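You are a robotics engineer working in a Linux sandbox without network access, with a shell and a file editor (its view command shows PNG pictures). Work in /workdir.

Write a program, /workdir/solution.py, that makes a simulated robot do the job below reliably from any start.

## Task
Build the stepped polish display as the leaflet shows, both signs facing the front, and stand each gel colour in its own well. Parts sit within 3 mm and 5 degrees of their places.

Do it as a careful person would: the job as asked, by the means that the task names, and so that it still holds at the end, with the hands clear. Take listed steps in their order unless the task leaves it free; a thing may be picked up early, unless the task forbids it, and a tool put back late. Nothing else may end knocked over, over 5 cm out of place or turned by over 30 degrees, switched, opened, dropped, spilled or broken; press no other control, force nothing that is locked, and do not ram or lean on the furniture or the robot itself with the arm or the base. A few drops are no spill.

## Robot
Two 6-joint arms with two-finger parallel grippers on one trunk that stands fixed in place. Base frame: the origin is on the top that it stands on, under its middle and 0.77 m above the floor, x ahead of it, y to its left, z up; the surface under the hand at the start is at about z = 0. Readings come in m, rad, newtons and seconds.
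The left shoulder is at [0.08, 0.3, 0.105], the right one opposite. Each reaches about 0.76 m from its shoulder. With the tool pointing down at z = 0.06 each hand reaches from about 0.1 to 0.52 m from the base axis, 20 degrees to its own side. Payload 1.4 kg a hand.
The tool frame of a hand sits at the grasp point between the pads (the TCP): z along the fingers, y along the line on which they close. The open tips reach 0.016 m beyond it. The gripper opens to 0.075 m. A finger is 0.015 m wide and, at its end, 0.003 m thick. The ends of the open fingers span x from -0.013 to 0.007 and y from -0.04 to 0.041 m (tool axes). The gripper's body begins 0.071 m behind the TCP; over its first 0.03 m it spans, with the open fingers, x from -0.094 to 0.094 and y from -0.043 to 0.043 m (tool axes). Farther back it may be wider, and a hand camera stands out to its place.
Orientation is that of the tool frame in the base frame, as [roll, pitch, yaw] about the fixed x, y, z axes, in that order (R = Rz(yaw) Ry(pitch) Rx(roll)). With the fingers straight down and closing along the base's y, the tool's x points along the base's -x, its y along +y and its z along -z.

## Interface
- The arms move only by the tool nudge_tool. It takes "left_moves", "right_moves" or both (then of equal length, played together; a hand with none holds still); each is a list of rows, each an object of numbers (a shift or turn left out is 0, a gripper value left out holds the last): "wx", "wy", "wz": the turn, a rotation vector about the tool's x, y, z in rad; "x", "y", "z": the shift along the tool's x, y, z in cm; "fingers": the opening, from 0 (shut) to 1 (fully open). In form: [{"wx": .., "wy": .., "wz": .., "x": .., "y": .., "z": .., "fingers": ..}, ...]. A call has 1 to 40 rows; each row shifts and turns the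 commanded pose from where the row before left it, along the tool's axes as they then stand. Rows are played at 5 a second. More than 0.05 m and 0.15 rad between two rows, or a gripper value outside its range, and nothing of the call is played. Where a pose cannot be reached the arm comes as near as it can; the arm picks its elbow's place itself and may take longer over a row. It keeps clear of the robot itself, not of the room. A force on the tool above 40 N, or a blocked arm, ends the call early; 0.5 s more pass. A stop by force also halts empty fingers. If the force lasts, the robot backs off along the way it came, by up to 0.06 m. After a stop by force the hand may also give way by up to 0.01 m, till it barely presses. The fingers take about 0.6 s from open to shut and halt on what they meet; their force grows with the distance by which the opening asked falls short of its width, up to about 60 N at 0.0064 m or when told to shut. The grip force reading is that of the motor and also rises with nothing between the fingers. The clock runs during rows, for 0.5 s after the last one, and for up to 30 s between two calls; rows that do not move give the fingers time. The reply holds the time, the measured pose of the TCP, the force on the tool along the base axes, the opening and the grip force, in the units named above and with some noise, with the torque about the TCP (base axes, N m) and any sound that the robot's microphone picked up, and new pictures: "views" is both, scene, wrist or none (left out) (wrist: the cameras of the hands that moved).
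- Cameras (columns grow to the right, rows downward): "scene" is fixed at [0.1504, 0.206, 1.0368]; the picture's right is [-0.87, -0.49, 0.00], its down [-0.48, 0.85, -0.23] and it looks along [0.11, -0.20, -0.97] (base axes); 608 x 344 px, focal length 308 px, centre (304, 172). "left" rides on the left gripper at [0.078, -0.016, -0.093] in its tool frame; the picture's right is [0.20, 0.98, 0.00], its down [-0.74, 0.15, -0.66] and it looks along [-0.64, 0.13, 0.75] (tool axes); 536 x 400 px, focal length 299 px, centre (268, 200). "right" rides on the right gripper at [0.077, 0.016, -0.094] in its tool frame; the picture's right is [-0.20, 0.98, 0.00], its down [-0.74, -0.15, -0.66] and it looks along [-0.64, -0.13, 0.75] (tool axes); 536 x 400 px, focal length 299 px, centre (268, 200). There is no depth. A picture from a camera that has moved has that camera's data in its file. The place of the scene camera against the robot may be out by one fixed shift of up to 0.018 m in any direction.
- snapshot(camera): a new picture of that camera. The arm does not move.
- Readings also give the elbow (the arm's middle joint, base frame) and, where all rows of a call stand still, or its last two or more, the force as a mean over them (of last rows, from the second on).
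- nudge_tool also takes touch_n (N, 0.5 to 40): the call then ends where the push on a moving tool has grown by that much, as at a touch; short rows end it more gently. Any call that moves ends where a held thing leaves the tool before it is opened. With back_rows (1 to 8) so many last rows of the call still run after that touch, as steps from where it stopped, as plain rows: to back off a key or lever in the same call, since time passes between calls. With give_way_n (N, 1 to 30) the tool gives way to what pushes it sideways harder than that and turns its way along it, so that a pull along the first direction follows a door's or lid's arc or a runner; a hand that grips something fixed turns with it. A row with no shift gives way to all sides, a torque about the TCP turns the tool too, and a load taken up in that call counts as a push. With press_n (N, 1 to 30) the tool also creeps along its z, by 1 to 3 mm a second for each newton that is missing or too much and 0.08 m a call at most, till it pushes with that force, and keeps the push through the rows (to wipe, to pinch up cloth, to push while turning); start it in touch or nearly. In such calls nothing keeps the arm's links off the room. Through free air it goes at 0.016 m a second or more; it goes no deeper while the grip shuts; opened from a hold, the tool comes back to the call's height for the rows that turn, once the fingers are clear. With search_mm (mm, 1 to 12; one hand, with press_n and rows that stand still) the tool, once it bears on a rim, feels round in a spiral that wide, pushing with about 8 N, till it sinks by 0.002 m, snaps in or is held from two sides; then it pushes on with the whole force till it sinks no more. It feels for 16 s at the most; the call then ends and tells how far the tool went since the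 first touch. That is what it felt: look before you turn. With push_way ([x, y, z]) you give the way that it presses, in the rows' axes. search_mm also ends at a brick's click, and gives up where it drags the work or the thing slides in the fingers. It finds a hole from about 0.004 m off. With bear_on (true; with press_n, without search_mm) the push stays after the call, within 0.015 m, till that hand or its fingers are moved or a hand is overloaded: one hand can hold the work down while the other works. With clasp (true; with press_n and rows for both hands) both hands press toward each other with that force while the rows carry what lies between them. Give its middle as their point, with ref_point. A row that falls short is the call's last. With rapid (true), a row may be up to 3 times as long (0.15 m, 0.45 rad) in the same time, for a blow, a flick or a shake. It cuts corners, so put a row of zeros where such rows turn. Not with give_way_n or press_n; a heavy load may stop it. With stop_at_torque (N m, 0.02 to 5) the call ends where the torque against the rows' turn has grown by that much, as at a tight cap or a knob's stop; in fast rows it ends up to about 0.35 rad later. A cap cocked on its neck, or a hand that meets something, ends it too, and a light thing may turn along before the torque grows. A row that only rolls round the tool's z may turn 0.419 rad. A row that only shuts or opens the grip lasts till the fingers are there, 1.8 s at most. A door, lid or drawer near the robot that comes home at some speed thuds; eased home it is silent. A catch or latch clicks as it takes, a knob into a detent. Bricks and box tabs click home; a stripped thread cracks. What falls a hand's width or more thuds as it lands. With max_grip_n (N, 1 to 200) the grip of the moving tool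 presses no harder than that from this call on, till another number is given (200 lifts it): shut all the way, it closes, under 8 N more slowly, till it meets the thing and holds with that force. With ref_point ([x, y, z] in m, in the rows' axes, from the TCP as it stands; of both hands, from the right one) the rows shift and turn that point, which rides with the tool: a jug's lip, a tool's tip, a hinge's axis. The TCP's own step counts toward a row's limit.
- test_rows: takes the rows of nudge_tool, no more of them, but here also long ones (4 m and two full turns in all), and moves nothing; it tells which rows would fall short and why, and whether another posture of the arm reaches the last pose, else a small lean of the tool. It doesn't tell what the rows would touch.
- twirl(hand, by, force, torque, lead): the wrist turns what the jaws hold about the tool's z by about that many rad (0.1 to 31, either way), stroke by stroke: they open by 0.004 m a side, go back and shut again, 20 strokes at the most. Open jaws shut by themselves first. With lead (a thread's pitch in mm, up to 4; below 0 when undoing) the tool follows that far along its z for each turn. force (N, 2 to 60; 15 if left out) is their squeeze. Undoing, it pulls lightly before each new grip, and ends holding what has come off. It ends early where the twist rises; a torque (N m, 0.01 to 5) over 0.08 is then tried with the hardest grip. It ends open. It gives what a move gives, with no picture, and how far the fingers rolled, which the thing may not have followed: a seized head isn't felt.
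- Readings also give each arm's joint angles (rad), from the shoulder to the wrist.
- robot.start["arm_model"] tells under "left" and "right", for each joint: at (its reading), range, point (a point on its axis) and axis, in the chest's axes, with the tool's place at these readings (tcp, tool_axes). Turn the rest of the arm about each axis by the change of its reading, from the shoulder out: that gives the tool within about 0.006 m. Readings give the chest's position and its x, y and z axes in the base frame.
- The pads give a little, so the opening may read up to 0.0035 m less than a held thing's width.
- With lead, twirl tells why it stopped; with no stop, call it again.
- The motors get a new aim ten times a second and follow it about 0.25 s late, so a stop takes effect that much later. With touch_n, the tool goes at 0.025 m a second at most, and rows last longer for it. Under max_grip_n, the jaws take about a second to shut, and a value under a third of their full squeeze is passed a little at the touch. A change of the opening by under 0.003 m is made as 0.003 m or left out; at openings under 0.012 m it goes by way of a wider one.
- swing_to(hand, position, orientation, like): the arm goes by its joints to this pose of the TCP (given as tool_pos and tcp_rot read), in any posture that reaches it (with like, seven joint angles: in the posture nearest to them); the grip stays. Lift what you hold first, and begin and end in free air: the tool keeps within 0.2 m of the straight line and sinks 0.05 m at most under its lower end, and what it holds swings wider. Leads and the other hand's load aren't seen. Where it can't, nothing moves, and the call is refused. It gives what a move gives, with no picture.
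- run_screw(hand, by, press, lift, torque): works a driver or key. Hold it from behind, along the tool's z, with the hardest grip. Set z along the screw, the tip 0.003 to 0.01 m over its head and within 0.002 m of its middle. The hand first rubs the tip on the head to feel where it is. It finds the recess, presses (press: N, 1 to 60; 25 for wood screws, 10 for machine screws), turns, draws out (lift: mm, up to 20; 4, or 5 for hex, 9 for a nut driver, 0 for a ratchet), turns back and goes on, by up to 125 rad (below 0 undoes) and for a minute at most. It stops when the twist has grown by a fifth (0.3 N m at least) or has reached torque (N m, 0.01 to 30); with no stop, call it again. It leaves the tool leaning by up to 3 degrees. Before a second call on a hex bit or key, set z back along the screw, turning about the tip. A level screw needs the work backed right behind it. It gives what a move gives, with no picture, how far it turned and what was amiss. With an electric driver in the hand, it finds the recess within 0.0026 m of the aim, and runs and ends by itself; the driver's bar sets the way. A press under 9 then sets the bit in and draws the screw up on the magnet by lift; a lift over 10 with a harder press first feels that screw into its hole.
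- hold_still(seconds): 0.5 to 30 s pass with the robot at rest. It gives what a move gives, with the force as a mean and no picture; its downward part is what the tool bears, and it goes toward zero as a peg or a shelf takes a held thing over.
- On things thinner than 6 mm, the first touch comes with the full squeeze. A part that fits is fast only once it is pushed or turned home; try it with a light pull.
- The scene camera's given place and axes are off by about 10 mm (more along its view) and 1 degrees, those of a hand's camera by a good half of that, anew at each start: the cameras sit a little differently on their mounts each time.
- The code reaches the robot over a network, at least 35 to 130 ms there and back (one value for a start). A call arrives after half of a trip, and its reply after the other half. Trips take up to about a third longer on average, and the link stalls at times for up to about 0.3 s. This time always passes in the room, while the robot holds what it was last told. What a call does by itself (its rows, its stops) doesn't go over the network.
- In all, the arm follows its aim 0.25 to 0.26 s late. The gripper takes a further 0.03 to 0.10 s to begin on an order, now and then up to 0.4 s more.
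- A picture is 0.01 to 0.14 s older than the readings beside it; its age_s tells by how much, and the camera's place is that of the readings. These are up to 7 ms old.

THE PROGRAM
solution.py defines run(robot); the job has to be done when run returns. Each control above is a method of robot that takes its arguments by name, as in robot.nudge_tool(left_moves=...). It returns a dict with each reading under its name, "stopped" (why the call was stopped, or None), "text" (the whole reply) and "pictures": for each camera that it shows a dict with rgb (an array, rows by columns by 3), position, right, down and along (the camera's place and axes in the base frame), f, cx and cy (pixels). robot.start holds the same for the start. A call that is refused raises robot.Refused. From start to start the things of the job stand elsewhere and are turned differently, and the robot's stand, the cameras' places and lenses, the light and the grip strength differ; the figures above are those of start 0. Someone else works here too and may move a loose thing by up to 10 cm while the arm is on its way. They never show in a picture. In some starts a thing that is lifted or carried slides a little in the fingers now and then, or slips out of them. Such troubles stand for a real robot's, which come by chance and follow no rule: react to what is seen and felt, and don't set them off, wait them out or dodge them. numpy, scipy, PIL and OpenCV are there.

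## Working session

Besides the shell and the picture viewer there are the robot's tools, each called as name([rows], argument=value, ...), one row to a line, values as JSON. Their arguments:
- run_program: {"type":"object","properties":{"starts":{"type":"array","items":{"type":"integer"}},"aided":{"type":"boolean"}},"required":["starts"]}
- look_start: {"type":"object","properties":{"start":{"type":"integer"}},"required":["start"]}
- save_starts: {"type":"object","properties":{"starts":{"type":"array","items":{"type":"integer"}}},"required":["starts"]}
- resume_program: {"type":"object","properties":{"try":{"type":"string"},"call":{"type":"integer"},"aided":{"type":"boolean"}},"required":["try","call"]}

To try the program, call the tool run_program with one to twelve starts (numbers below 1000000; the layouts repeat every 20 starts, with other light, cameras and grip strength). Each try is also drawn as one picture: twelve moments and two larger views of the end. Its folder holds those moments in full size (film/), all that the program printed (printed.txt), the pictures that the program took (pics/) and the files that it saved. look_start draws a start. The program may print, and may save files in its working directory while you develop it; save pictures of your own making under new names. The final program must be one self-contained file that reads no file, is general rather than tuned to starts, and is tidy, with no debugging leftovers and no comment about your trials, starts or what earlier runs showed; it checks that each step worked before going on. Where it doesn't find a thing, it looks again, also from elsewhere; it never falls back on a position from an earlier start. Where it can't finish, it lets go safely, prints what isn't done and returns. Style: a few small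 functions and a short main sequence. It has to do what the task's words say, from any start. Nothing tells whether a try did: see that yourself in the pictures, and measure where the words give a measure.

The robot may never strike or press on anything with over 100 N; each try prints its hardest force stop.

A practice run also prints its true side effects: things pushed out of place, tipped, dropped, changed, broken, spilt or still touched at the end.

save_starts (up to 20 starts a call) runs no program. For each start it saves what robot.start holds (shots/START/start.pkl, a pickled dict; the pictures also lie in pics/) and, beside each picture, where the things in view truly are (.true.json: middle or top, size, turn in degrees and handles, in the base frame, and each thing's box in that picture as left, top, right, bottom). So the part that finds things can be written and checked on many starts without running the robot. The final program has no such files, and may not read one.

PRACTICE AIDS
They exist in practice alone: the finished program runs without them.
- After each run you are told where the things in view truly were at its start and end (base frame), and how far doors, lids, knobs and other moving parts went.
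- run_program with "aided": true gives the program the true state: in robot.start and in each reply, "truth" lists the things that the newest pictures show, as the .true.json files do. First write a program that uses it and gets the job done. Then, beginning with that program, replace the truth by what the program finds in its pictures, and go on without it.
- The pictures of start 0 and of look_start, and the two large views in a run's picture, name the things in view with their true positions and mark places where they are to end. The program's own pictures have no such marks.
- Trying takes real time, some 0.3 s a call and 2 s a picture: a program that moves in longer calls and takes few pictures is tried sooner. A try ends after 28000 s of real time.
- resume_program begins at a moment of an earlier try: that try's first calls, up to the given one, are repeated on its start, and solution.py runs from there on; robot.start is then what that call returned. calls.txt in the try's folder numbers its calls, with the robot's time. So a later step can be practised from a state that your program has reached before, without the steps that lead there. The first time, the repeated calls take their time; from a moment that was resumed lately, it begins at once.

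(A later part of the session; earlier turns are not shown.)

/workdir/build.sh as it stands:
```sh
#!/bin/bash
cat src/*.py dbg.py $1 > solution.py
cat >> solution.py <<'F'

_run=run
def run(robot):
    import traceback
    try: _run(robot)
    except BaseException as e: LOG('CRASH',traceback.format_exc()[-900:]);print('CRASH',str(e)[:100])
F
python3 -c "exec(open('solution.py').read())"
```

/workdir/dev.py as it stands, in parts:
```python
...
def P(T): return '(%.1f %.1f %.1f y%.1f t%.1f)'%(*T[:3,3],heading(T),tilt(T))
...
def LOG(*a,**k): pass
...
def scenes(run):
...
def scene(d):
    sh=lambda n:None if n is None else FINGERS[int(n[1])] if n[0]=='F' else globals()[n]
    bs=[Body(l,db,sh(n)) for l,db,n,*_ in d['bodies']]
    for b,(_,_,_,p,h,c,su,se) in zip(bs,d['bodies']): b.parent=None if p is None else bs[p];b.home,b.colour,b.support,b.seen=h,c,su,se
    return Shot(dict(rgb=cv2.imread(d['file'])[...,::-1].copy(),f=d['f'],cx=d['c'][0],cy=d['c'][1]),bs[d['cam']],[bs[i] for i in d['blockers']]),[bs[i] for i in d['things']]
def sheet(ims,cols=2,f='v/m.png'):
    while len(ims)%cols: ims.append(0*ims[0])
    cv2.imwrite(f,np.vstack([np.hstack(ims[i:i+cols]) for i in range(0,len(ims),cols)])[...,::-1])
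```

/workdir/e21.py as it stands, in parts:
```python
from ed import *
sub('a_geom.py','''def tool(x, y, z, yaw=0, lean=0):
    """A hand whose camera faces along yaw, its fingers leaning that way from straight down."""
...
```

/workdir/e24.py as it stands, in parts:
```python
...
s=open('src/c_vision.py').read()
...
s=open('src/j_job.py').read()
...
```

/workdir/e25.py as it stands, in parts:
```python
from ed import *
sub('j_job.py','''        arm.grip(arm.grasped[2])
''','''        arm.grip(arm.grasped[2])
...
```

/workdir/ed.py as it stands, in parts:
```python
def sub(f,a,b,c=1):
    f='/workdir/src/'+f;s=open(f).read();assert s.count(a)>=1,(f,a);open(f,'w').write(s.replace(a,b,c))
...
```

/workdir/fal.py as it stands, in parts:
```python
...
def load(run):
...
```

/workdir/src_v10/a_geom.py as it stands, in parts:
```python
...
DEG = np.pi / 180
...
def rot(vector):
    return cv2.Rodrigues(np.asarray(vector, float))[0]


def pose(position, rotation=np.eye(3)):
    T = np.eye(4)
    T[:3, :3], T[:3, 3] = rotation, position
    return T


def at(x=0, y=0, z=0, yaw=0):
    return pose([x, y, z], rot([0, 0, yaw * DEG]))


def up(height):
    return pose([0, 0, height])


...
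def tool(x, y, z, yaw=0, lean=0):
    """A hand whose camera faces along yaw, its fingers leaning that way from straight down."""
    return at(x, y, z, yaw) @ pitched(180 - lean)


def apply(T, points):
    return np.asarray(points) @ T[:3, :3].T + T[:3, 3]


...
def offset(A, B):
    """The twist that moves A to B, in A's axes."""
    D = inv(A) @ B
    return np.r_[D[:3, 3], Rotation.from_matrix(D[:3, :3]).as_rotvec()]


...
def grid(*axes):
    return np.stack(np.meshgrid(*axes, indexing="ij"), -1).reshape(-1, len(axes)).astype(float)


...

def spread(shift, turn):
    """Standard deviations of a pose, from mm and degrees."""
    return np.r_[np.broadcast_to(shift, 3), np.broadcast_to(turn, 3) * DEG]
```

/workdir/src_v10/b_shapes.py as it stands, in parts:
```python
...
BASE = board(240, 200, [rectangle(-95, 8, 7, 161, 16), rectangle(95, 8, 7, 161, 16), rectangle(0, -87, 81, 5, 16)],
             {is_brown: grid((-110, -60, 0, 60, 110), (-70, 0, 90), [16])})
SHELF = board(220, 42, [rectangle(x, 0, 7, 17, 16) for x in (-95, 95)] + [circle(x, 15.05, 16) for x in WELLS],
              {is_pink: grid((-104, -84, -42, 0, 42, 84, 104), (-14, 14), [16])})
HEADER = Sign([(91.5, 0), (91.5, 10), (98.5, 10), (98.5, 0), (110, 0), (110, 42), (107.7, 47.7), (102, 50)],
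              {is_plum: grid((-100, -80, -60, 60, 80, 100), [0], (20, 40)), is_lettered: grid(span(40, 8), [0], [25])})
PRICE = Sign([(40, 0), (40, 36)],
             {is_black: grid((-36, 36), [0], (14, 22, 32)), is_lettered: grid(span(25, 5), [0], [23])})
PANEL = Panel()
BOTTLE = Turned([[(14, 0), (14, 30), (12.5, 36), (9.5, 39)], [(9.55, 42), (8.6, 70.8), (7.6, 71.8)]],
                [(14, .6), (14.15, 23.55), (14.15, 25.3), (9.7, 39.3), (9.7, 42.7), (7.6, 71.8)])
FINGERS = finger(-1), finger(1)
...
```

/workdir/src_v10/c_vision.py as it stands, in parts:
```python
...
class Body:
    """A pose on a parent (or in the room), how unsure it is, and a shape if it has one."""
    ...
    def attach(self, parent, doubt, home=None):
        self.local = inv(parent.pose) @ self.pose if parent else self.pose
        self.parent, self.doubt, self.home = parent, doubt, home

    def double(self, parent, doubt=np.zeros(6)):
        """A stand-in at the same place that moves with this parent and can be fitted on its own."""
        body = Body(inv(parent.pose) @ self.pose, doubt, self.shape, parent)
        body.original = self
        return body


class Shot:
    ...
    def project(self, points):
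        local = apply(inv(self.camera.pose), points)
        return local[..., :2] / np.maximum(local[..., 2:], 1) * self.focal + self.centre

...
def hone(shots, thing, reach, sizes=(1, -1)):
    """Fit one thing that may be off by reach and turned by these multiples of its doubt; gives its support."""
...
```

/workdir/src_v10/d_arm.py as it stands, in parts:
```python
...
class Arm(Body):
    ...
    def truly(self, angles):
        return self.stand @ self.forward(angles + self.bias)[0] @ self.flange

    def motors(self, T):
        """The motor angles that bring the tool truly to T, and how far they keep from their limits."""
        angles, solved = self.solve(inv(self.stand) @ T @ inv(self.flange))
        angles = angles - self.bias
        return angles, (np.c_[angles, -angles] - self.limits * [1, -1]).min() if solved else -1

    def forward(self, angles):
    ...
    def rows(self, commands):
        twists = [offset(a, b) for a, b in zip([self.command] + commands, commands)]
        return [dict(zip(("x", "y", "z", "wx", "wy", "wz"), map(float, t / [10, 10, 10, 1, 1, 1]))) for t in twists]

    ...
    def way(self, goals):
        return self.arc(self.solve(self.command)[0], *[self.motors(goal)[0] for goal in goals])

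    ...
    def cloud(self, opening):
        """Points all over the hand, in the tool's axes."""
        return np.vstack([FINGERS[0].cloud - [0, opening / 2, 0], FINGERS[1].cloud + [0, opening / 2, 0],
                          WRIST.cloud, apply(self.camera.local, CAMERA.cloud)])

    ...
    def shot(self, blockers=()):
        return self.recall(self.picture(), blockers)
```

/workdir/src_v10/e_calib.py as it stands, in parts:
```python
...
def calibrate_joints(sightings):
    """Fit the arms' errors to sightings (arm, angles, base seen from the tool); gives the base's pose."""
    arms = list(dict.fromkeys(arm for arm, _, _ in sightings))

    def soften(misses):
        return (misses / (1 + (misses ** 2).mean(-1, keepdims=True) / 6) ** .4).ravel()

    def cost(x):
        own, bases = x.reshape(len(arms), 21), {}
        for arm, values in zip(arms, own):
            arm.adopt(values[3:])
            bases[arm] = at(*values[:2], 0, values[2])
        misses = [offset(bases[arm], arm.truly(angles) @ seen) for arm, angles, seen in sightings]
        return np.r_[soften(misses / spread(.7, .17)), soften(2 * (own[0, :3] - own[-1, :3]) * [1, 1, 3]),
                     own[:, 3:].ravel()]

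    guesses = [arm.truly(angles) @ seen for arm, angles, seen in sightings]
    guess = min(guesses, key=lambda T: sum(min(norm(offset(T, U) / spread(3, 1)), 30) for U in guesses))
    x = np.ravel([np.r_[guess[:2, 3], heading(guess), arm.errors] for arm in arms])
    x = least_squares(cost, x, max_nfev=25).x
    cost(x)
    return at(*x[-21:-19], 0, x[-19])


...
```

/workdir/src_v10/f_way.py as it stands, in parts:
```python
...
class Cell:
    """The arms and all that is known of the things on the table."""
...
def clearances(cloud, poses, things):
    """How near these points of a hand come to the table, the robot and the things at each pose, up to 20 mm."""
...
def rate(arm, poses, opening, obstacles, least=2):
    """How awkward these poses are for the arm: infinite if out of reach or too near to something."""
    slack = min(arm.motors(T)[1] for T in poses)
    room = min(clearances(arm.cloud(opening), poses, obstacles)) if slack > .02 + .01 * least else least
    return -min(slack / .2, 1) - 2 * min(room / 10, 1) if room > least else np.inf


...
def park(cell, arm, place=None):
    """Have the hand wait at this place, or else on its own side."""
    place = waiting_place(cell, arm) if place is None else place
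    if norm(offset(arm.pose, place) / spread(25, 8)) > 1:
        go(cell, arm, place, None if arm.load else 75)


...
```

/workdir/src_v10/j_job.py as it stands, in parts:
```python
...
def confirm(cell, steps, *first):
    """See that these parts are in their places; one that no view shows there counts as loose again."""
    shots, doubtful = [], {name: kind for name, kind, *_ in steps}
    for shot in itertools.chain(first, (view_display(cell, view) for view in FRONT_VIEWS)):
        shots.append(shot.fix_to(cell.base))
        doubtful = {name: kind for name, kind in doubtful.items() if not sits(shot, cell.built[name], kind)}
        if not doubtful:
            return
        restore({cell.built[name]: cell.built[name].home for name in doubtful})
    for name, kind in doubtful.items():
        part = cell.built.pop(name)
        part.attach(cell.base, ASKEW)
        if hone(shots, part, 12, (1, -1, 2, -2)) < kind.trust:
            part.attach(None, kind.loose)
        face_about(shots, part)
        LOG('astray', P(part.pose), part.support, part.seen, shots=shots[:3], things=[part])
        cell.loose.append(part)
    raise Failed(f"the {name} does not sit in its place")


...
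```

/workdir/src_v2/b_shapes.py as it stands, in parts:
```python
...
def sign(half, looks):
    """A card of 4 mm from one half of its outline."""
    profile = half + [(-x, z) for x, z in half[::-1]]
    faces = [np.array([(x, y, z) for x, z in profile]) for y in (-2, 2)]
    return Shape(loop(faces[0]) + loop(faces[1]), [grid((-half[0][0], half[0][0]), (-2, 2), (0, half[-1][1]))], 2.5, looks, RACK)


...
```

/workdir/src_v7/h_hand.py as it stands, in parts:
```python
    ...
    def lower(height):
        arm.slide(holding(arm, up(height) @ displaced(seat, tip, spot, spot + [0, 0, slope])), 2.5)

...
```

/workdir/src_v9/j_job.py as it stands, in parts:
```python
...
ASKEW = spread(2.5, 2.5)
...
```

View /workdir/v/m.png

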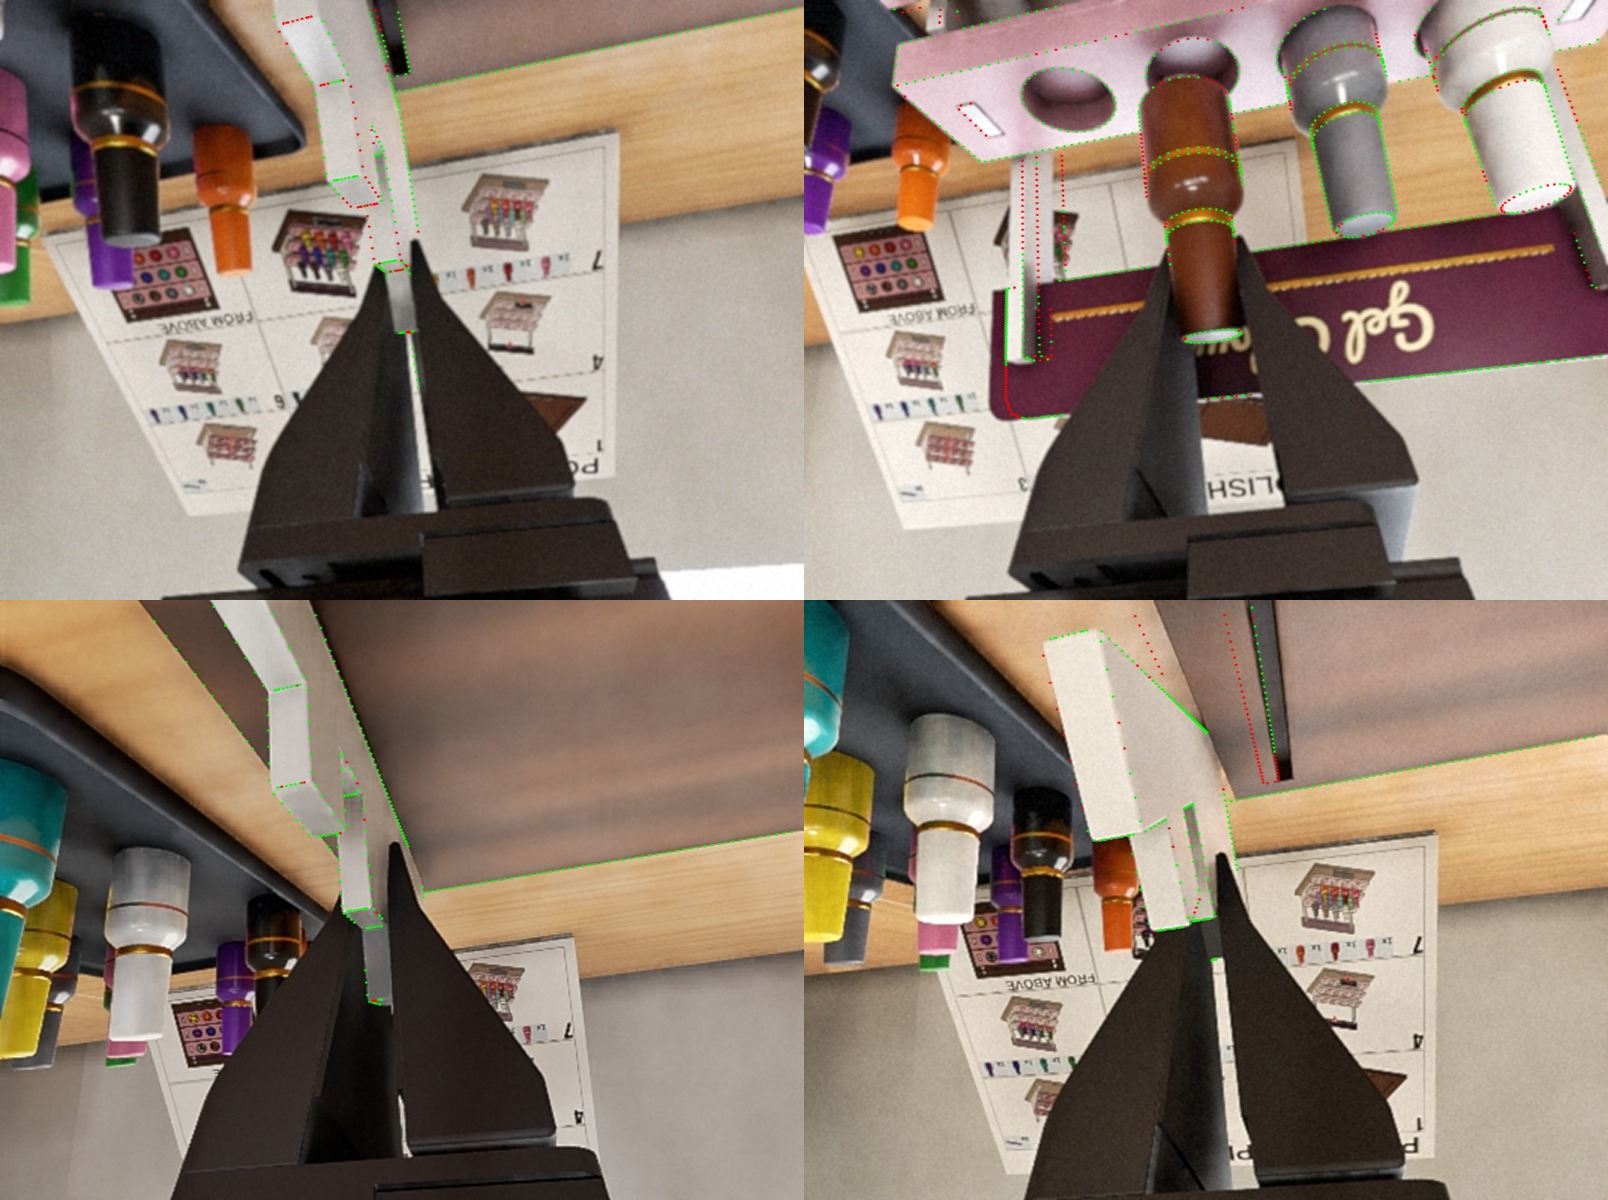

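```bash
cd /workdir; cat > e26.py <<'E'
from ed import *
sub('a_geom.py','''def spread(shift, turn):''','''def typical(poses):
    """The pose that agrees best with the others."""
    return min(poses, key=lambda T: sum(min(norm(offset(T, U) / spread(3, 1)), 30) for U in poses))


def spread(shift, turn):''')
sub('e_calib.py','''    guesses = [arm.truly(angles) @ seen for arm, angles, seen in sightings]
    guess = min(guesses, key=lambda T: sum(min(norm(offset(T, U) / spread(3, 1)), 30) for U in guesses))
''','''    guess = typical([arm.truly(angles) @ seen for arm, angles, seen in sightings])
''')
sub('j_job.py','''        part.attach(cell.base, ASKEW)
        if hone(shots, part, 12, (1, -1, 2, -2)) < kind.trust:
            part.attach(None, kind.loose)
''','''        strays = [(shot, part.double(cell.base, ASKEW)) for shot in shots]
        places = [stray.local for shot, stray in strays if hone([shot], stray, 12, (1, -1, 2, -2)) > kind.trust]
        if len(places) > 1:
            part.local, part.doubt, part.home = typical(places), ASKEW, None
        else:
            part.attach(None, kind.loose)
''')
sub('j_job.py',"LOG('astray', P(part.pose), part.support, part.seen,","LOG('astray', P(part.pose), [round(s.support, 2) for _, s in strays],")
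E
python3 e26.py; cat > t15.py <<'E'
from dev import *
ims=[]
for run in ['057_start%d'%s for s in (68,70,71,73,74,75,76,77,78,79,88)]+['056_start60']:
    for k,d in scenes(run).items():
        if d['text']=='read':
            sh,(t,)=scene(d)
            if t.shape is not PRICE: continue
            eye=apply(inv(t.pose),sh.camera.pose[:3,3])
            P_=grid(np.arange(38,-2,-.25),np.arange(-44,44,.25));pts=np.c_[P_[:,1]*-np.sign(eye[1]),np.full(len(P_),2*np.sign(eye[1])),P_[:,0]]
            px=sh.project(apply(t.pose,pts)).astype(np.float32).reshape(160,352,2)
            ims.append(cv2.remap(sh.rgb,px,None,cv2.INTER_CUBIC));break
sheet(ims,4)
E
python3 t15.py
```

```text
(no output)
```

View /workdir/v/m.png

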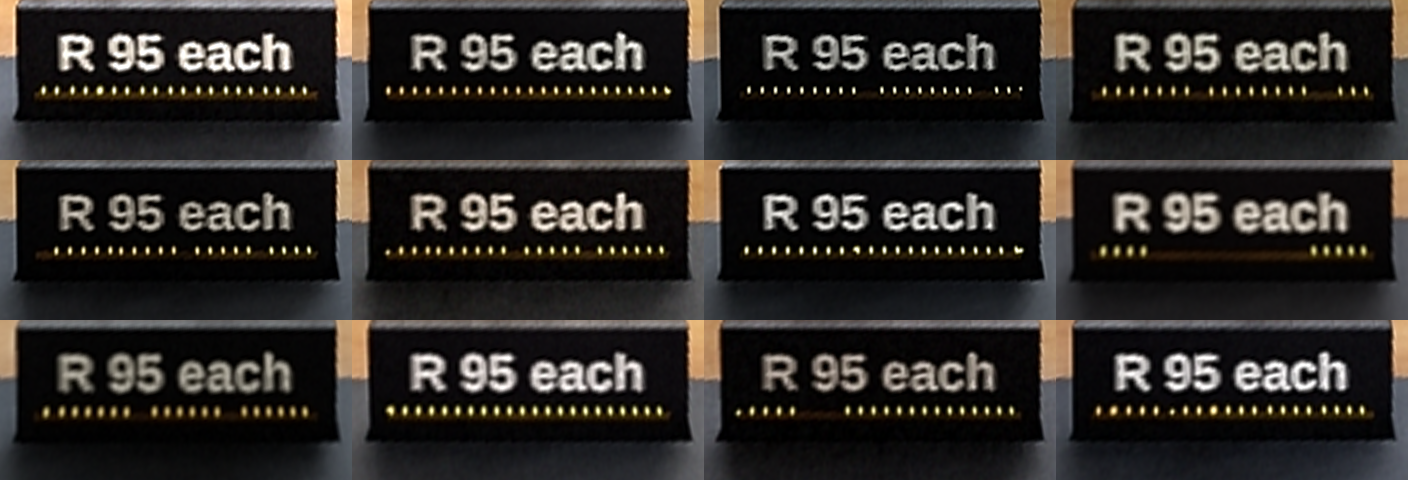

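```bash
cd /workdir; cat > ex25.py <<'E'

def run(robot):
    cell=Cell(robot)
    for a in cell.arms: park(cell,a)
    giver,taker=cell.right,cell.left
    for name,h,xs,grasps in (('price',36,(30,),[(0,32,y,l) for y in (0,180) for l in (0,24)]+[(-12,32,0,0),(-12,32,0,24)]),('header',50,(45,80),[(0,46,y,l) for y in (0,180) for l in (35,)])):
      for xp,pyaw,lean in itertools.product(xs,(0,180),(6,20)):
        out=[]
        for gx,gz,gy,gl in grasps:
          res=[]
          for face in (1,-1):
            pinch=pose([0,0,h/2],rot([face*90*DEG,0,0]))@tool(xp,0,13.2,pyaw,lean);g=tool(gx,0,gz,gy,gl)
            hand=[Body(up(300)@at(500)@pinch@inv(giver.pose)@b.pose,shape=b.shape) for b in giver.gripper[2:]]+[Body(up(300)@at(500)@pinch@at(y=s*h/2),shape=f) for s,f in zip((-1,1),FINGERS)]
            room=min(clearances(taker.cloud(14),[up(300+r)@at(500)@g for r in (0,25)],hand))
            opts=[]
            for x,y,z,yaw,s in grid((220,270),(0,80),(110,150),range(0,360,20),(22,42)):
                T=at(x,y,z,yaw)@pose([0,0,0],rot([-face*s*DEG,0,0]))
                m=giver.motors(T@pinch)[1]
                if m>.05 and min(clearances(giver.cloud(50),[T@pinch],[]))>10: opts.append((min(m,taker.motors(T@g)[1],taker.motors(T@up(50)@g)[1]),T,(x,y,z,yaw,s)))
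            opts.sort(key=lambda o:-o[0])
            for m,T,d in opts[:2]:
                if m<.04: res.append('ik');continue
                a=giver.way([T@pinch])[2::3]+[giver.forward(giver.motors(T@pinch)[0])[0]]
                b=taker.way([T@up(50)@g])[2::3]+[taker.forward(taker.motors(T@up(r)@g)[0])[0] for r in (50,25,0)]
                ra,rb=giver.rows(a),taker.rows(b);zero=dict(x=0.)
                t=robot.test_rows(right_moves=ra+[zero]*len(rb),left_moves=[zero]*len(ra)+rb)['text']
                res.append('ok' if 'every row' in t.lower() else '[%d:%s]'%(len(ra)+len(rb),t[:60]))
          LOG(name,xp,pyaw,lean,(gx,gy,gl),'room %.0f'%room,res)
E
./build.sh ex25.py
```

```text
(no output)
```

run_program(starts=[1])

```text
start 1: the program ran to its end; ended at 165 s after 122 calls; force stops 0; side effects: none; picture: runs/059_start1/film.png
truly, at the start (base frame, m): display base middle [0.22, -0.035, 0.008], turned 84.0 degrees; header sign middle [0.239, -0.575, 0.029], turned -165.0 degrees; price sign middle [0.38, 0.257, 0.022], turned -89.0 degrees; bottle shelf middle [0.175, 0.255, 0.02], turned -88.0 degrees; bottle shelf middle [0.248, 0.253, 0.02], turned -90.0 degrees; bottle shelf middle [0.321, 0.252, 0.02], turned -88.0 degrees; side panel middle [0.233, -0.524, 0.087], turned -75.0 degrees; side panel middle [0.22, -0.476, 0.087], turned -75.0 degrees; pink gel polish middle [0.307, -0.307, 0.04], turned -88.0 degrees; red gel polish middle [0.193, -0.37, 0.04], turned -88.0 degrees; orange gel polish middle [0.363, -0.247, 0.04], turned -88.0 degrees; yellow gel polish middle [0.249, -0.31, 0.04], turned -88.0 degrees; green gel polish middle [0.36, -0.375, 0.04], turned -15.0 degrees; teal gel polish middle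 [0.189, -0.254, 0.04], turned -88.0 degrees; blue gel polish middle [0.251, -0.368, 0.04], turned -88.0 degrees; purple gel polish middle [0.365, -0.305, 0.04], turned -88.0 degrees
truly, at the end (base frame, m): display base middle [0.22, -0.035, 0.008], turned 84.0 degrees; header sign middle [0.239, -0.575, 0.029], turned -165.0 degrees; price sign middle [0.38, 0.257, 0.022], turned -89.0 degrees; bottle shelf middle [0.175, 0.255, 0.02], turned -88.0 degrees; bottle shelf middle [0.248, 0.253, 0.02], turned -90.0 degrees; bottle shelf middle [0.321, 0.252, 0.02], turned -88.0 degrees; side panel middle [0.233, -0.524, 0.087], turned -75.0 degrees; side panel middle [0.22, -0.476, 0.087], turned -75.0 degrees; pink gel polish middle [0.307, -0.307, 0.04], turned -88.0 degrees; red gel polish middle [0.193, -0.37, 0.04], turned -88.0 degrees; orange gel polish middle [0.363, -0.247, 0.04], turned -88.0 degrees; yellow gel polish middle [0.249, -0.31, 0.04], turned -88.0 degrees; green gel polish middle [0.36, -0.375, 0.04], turned -15.0 degrees; teal gel polish middle [0.189, -0.254, 0.04], turned -88.0 degrees; blue gel polish middle [0.251, -0.368, 0.04], turned -88.0 degrees; purple gel polish middle [0.365, -0.305, 0.04], turned -88.0 degrees
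```

```bash
cd /workdir; cut -c1-260 runs/059_start1/log.txt
```

```text
 price 30 0 6 (0, 0, 0) room -1 ['ok', 'ok', 'ik', 'ik']
 price 30 0 6 (0, 0, 24) room 7 ['ok', 'ok', 'ik', 'ik']
 price 30 0 6 (0, 180, 0) room 18 ['ok', 'ok', 'ok', 'ok']
 price 30 0 6 (0, 180, 24) room 10 ['ok', 'ok', 'ok', 'ok']
 price 30 0 6 (-12, 0, 0) room 4 ['ok', 'ok', 'ik', 'ik']
 price 30 0 6 (-12, 0, 24) room 13 ['ok', 'ok', 'ik', 'ik']
 price 30 0 20 (0, 0, 0) room -1 ['ok', 'ok', 'ik', 'ik']
 price 30 0 20 (0, 0, 24) room 6 ['ok', 'ok', 'ik', 'ik']
 price 30 0 20 (0, 180, 0) room 14 ['ok', 'ok', 'ok', 'ok']
 price 30 0 20 (0, 180, 24) room 8 ['ok', 'ok', 'ok', 'ok']
 price 30 0 20 (-12, 0, 0) room 4 ['ok', 'ok', 'ik', 'ik']
 price 30 0 20 (-12, 0, 24) room 12 ['ok', 'ok', 'ik', 'ik']
 price 30 180 6 (0, 0, 0) room -1 ['ok', 'ok', 'ok', 'ok']
 price 30 180 6 (0, 0, 24) room 1 ['ok', 'ok', 'ok', 'ok']
 price 30 180 6 (0, 180, 0) room 4 ['ik', 'ik', 'ok', 'ok']
 price 30 180 6 (0, 180, 24) room 1 ['ik', 'ik', 'ok', 'ok']
 price 30 180 6 (-12, 0, 0) room -0 ['ok', 'ok', 'ok', 'ok']
 price 30 180 6 (-12, 0, 24) room 5 ['ok', 'ok', 'ok', 'ok']
 price 30 180 20 (0, 0, 0) room -1 ['ok', 'ok', 'ok', 'ok']
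 price 30 180 20 (0, 0, 24) room 2 ['ok', 'ok', 'ok', 'ok']
 price 30 180 20 (0, 180, 0) room 7 ['ik', 'ik', 'ok', 'ok']
 price 30 180 20 (0, 180, 24) room 3 ['ik', 'ik', 'ok', 'ok']
 price 30 180 20 (-12, 0, 0) room 0 ['ok', 'ok', 'ok', 'ok']
 price 30 180 20 (-12, 0, 24) room 8 ['ok', 'ok', 'ok', 'ok']
 header 45 0 6 (0, 0, 35) room 20 ['ok', 'ok', 'ik', 'ik']
 header 45 0 6 (0, 180, 35) room 13 ['ok', 'ok', 'ok', 'ok']
 header 45 0 20 (0, 0, 35) room 19 ['ok', 'ok', 'ik', 'ik']
 header 45 0 20 (0, 180, 35) room 10 ['ok', 'ok', 'ok', 'ok']
 header 45 180 6 (0, 0, 35) room 10 ['ok', 'ok', 'ok', 'ok']
 header 45 180 6 (0, 180, 35) room 5 ['ik', 'ik', 'ok', 'ok']
 header 45 180 20 (0, 0, 35) room 13 ['ok', 'ok', 'ok', 'ok']
 header 45 180 20 (0, 180, 35) room 9 ['ik', 'ik', 'ok', 'ok']
 header 80 0 6 (0, 0, 35) room 20 ['ok', 'ok', 'ik', 'ik']
 header 80 0 6 (0, 180, 35) room 10 ['ok', 'ok', 'ok', 'ok']
 header 80 0 20 (0, 0, 35) room 20 ['ok', 'ok', 'ik', 'ik']
 header 80 0 20 (0, 180, 35) room 13 ['ok', 'ok', 'ok', 'ok']
 header 80 180 6 (0, 0, 35) room 20 ['ok', 'ok', 'ok', 'ok']
 header 80 180 6 (0, 180, 35) room 20 ['ik', 'ik', 'ok', 'ok']
 header 80 180 20 (0, 0, 35) room 20 ['ok', 'ok', 'ok', 'ok']
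 header 80 180 20 (0, 180, 35) room 20 ['ik', 'ik', 'ok', 'ok']
```

```bash
cd /workdir; cat > t16.py <<'E'
from fal import *
run='057_start78';cell,g=load(run);sc=scenes(run)
k=[k for k,d in sc.items() if d['text']=='reach'][-24 if len(sys.argv)>1 else -2]
d=sc[k];shot,_=scene(d)
things=[b for b in shot.blockers if b.shape in (BASE,PANEL,SHELF,HEADER,PRICE,BOTTLE)]
print(len(things),np.degrees(cell.right.limits))
for arm in cell.arms[::-1]:
  for lean in (65,-55):
    print(arm.name,lean)
    g=tool(-7*np.sign(lean),0,62,0,lean)
    for x in range(480,60,-40):
        row=''
        for y in range(440,-441,-40):
            T=at(x,y,2)
            if min(clearances(BOTTLE.cloud,[up(13)@T],things))<=12: row+='  #';continue
            n=sum(rate(arm,[T@at(z=z,yaw=t)@g for z in (30,0)],34,things)<np.inf for t in range(0,360,15))
            row+='%3s'%(n or '.')
        print('%3d'%x,row)
E
OMP_NUM_THREADS=1 python3 t16.py 1
```

```text
20 [[-148.  173.]
 [ -88.  118.]
 [   2.  175.]
 [ -88.   88.]
 [   2.  178.]
 [-118.  118.]]
right 65
480   .  .  .  .  2  2  4  4  5  5  4  6  6  6  5  6  6  5  7  9  8  9  9
440   .  .  .  .  3  3  5  3  3  3  3  4  3  3  3  5  3  4  4  8  7  7  8
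400   .  #  #  #  3  4  4  3  3  3  3  2  1  1  1  #  1  1  #  6  5  8  8
360   .  #  #  #  #  #  3  #  #  #  #  #  #  #  #  #  #  #  #  4  5  6  #
320   #  #  #  #  #  #  2  #  #  #  #  #  #  #  #  #  #  #  #  5  6  5  9
280   #  #  #  #  4  2  2  #  #  #  #  #  #  #  .  #  #  1  #  3  5  5  8
240   .  1  4  6  3  3  4  #  #  #  #  #  #  #  #  #  #  #  #  2  2  3  8
200   .  2  3  4  3  3  5  #  #  #  #  #  #  #  #  #  #  #  #  .  .  2  5
160   .  1  2  #  #  4  5  #  #  #  #  #  #  #  3  #  #  #  #  #  .  .  3
120   .  .  #  #  #  #  6  6  6  6  7  9  7  7  3  .  .  #  #  #  #  .  1
 80   .  .  #  #  #  #  8  8  8  8  8  9  8  8  3  .  .  #  #  #  #  .  .
right -55
480   .  .  .  .  .  .  .  .  1  1  1  1  3  4  2  3  3  4  3  4  5  3  4
440   .  .  .  .  .  .  .  .  .  1  1  1  2  2  2  3  1  2  3  1  1  1  3
400   .  #  #  #  .  .  .  1  1  2  2  2  2  1  1  #  1  .  #  1  .  1  1
360   .  #  #  #  #  #  2  #  #  #  #  #  #  #  #  #  #  #  #  2  .  .  #
320   #  #  #  #  #  #  1  #  #  #  #  #  #  #  #  #  #  #  #  2  1  .  1
280   #  #  #  #  .  .  1  #  #  #  #  #  #  #  .  #  #  .  #  3  2  1  .
240   .  .  .  .  .  .  1  #  #  #  #  #  #  #  #  #  #  #  #  3  2  2  1
200   .  .  .  .  .  .  1  #  #  #  #  #  #  #  #  #  #  #  #  3  2  2  4
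160   .  .  .  #  #  .  1  #  #  #  #  #  #  #  5  #  #  #  #  #  2  4  6
120   .  .  #  #  #  #  1  1  3  3  3  3  4  5  5  3  3  #  #  #  #  4  5
 80   .  .  #  #  #  #  2  2  2  3  3  4  4  4  4  3  2  #  #  #  #  2  4
left 65
480   6  7  6  6  5  3  7  8  7  7  5  5  6  5  5  4  4  3  1  .  .  .  .
440   4  5  3  5  4  2  4  5  4  5  3  3  3  3  3  3  3  2  1  .  .  .  .
400   5  #  #  #  6  4  3  1  2  2  3  3  3  3  3  #  2  2  #  .  .  .  .
360   6  #  #  #  #  #  5  #  #  #  #  #  #  #  #  #  #  #  #  .  .  .  #
320   #  #  #  #  #  #  6  #  #  #  #  #  #  #  #  #  #  #  #  .  .  .  .
280   #  #  #  #  6  7  7  #  #  #  #  #  #  #  1  #  #  1  #  .  .  .  .
240   8  5  4  3  2  3  4  #  #  #  #  #  #  #  #  #  #  #  #  1  1  .  .
200   4  2  .  .  .  .  1  #  #  #  #  #  #  #  #  #  #  #  #  1  1  .  .
160   2  .  .  #  #  .  .  #  #  #  #  #  #  #  7  #  #  #  #  #  .  .  .
120   .  .  #  #  #  #  .  .  3  9  8  7  7  7  7  7  8  #  #  #  #  .  .
 80   .  .  #  #  #  #  .  .  3  9  7  8  8  8  8  9  9  #  #  #  #  .  .
left -55
480   4  4  6  4  3  4  4  4  4  3  2  1  2  1  .  .  .  .  .  .  .  .  .
440   4  2  4  2  2  2  1  3  2  2  1  1  2  2  .  .  .  .  .  .  .  .  .
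400   2  #  #  #  .  .  .  2  2  3  2  2  2  1  1  #  .  .  #  .  .  .  .
360   3  #  #  #  #  #  .  #  #  #  #  #  #  #  #  #  #  #  #  .  .  .  #
320   #  #  #  #  #  #  .  #  #  #  #  #  #  #  #  #  #  #  #  .  .  .  .
280   #  #  #  #  4  4  2  #  #  #  #  #  #  #  .  #  #  .  #  .  .  .  .
240   6  8  7  6  5  3  4  #  #  #  #  #  #  #  #  #  #  #  #  .  .  .  .
200   7  7  7  6  5  4  5  #  #  #  #  #  #  #  #  #  #  #  #  .  .  .  .
160   8  7  4  #  #  4  7  #  #  #  #  #  #  #  2  #  #  #  #  #  .  .  .
120   8  5  #  #  #  #  5  7  6  5  4  3  3  3  3  2  2  #  #  #  #  .  .
 80   5  3  #  #  #  #  5  5  5  5  4  4  3  3  2  2  2  #  #  #  #  .  .
```

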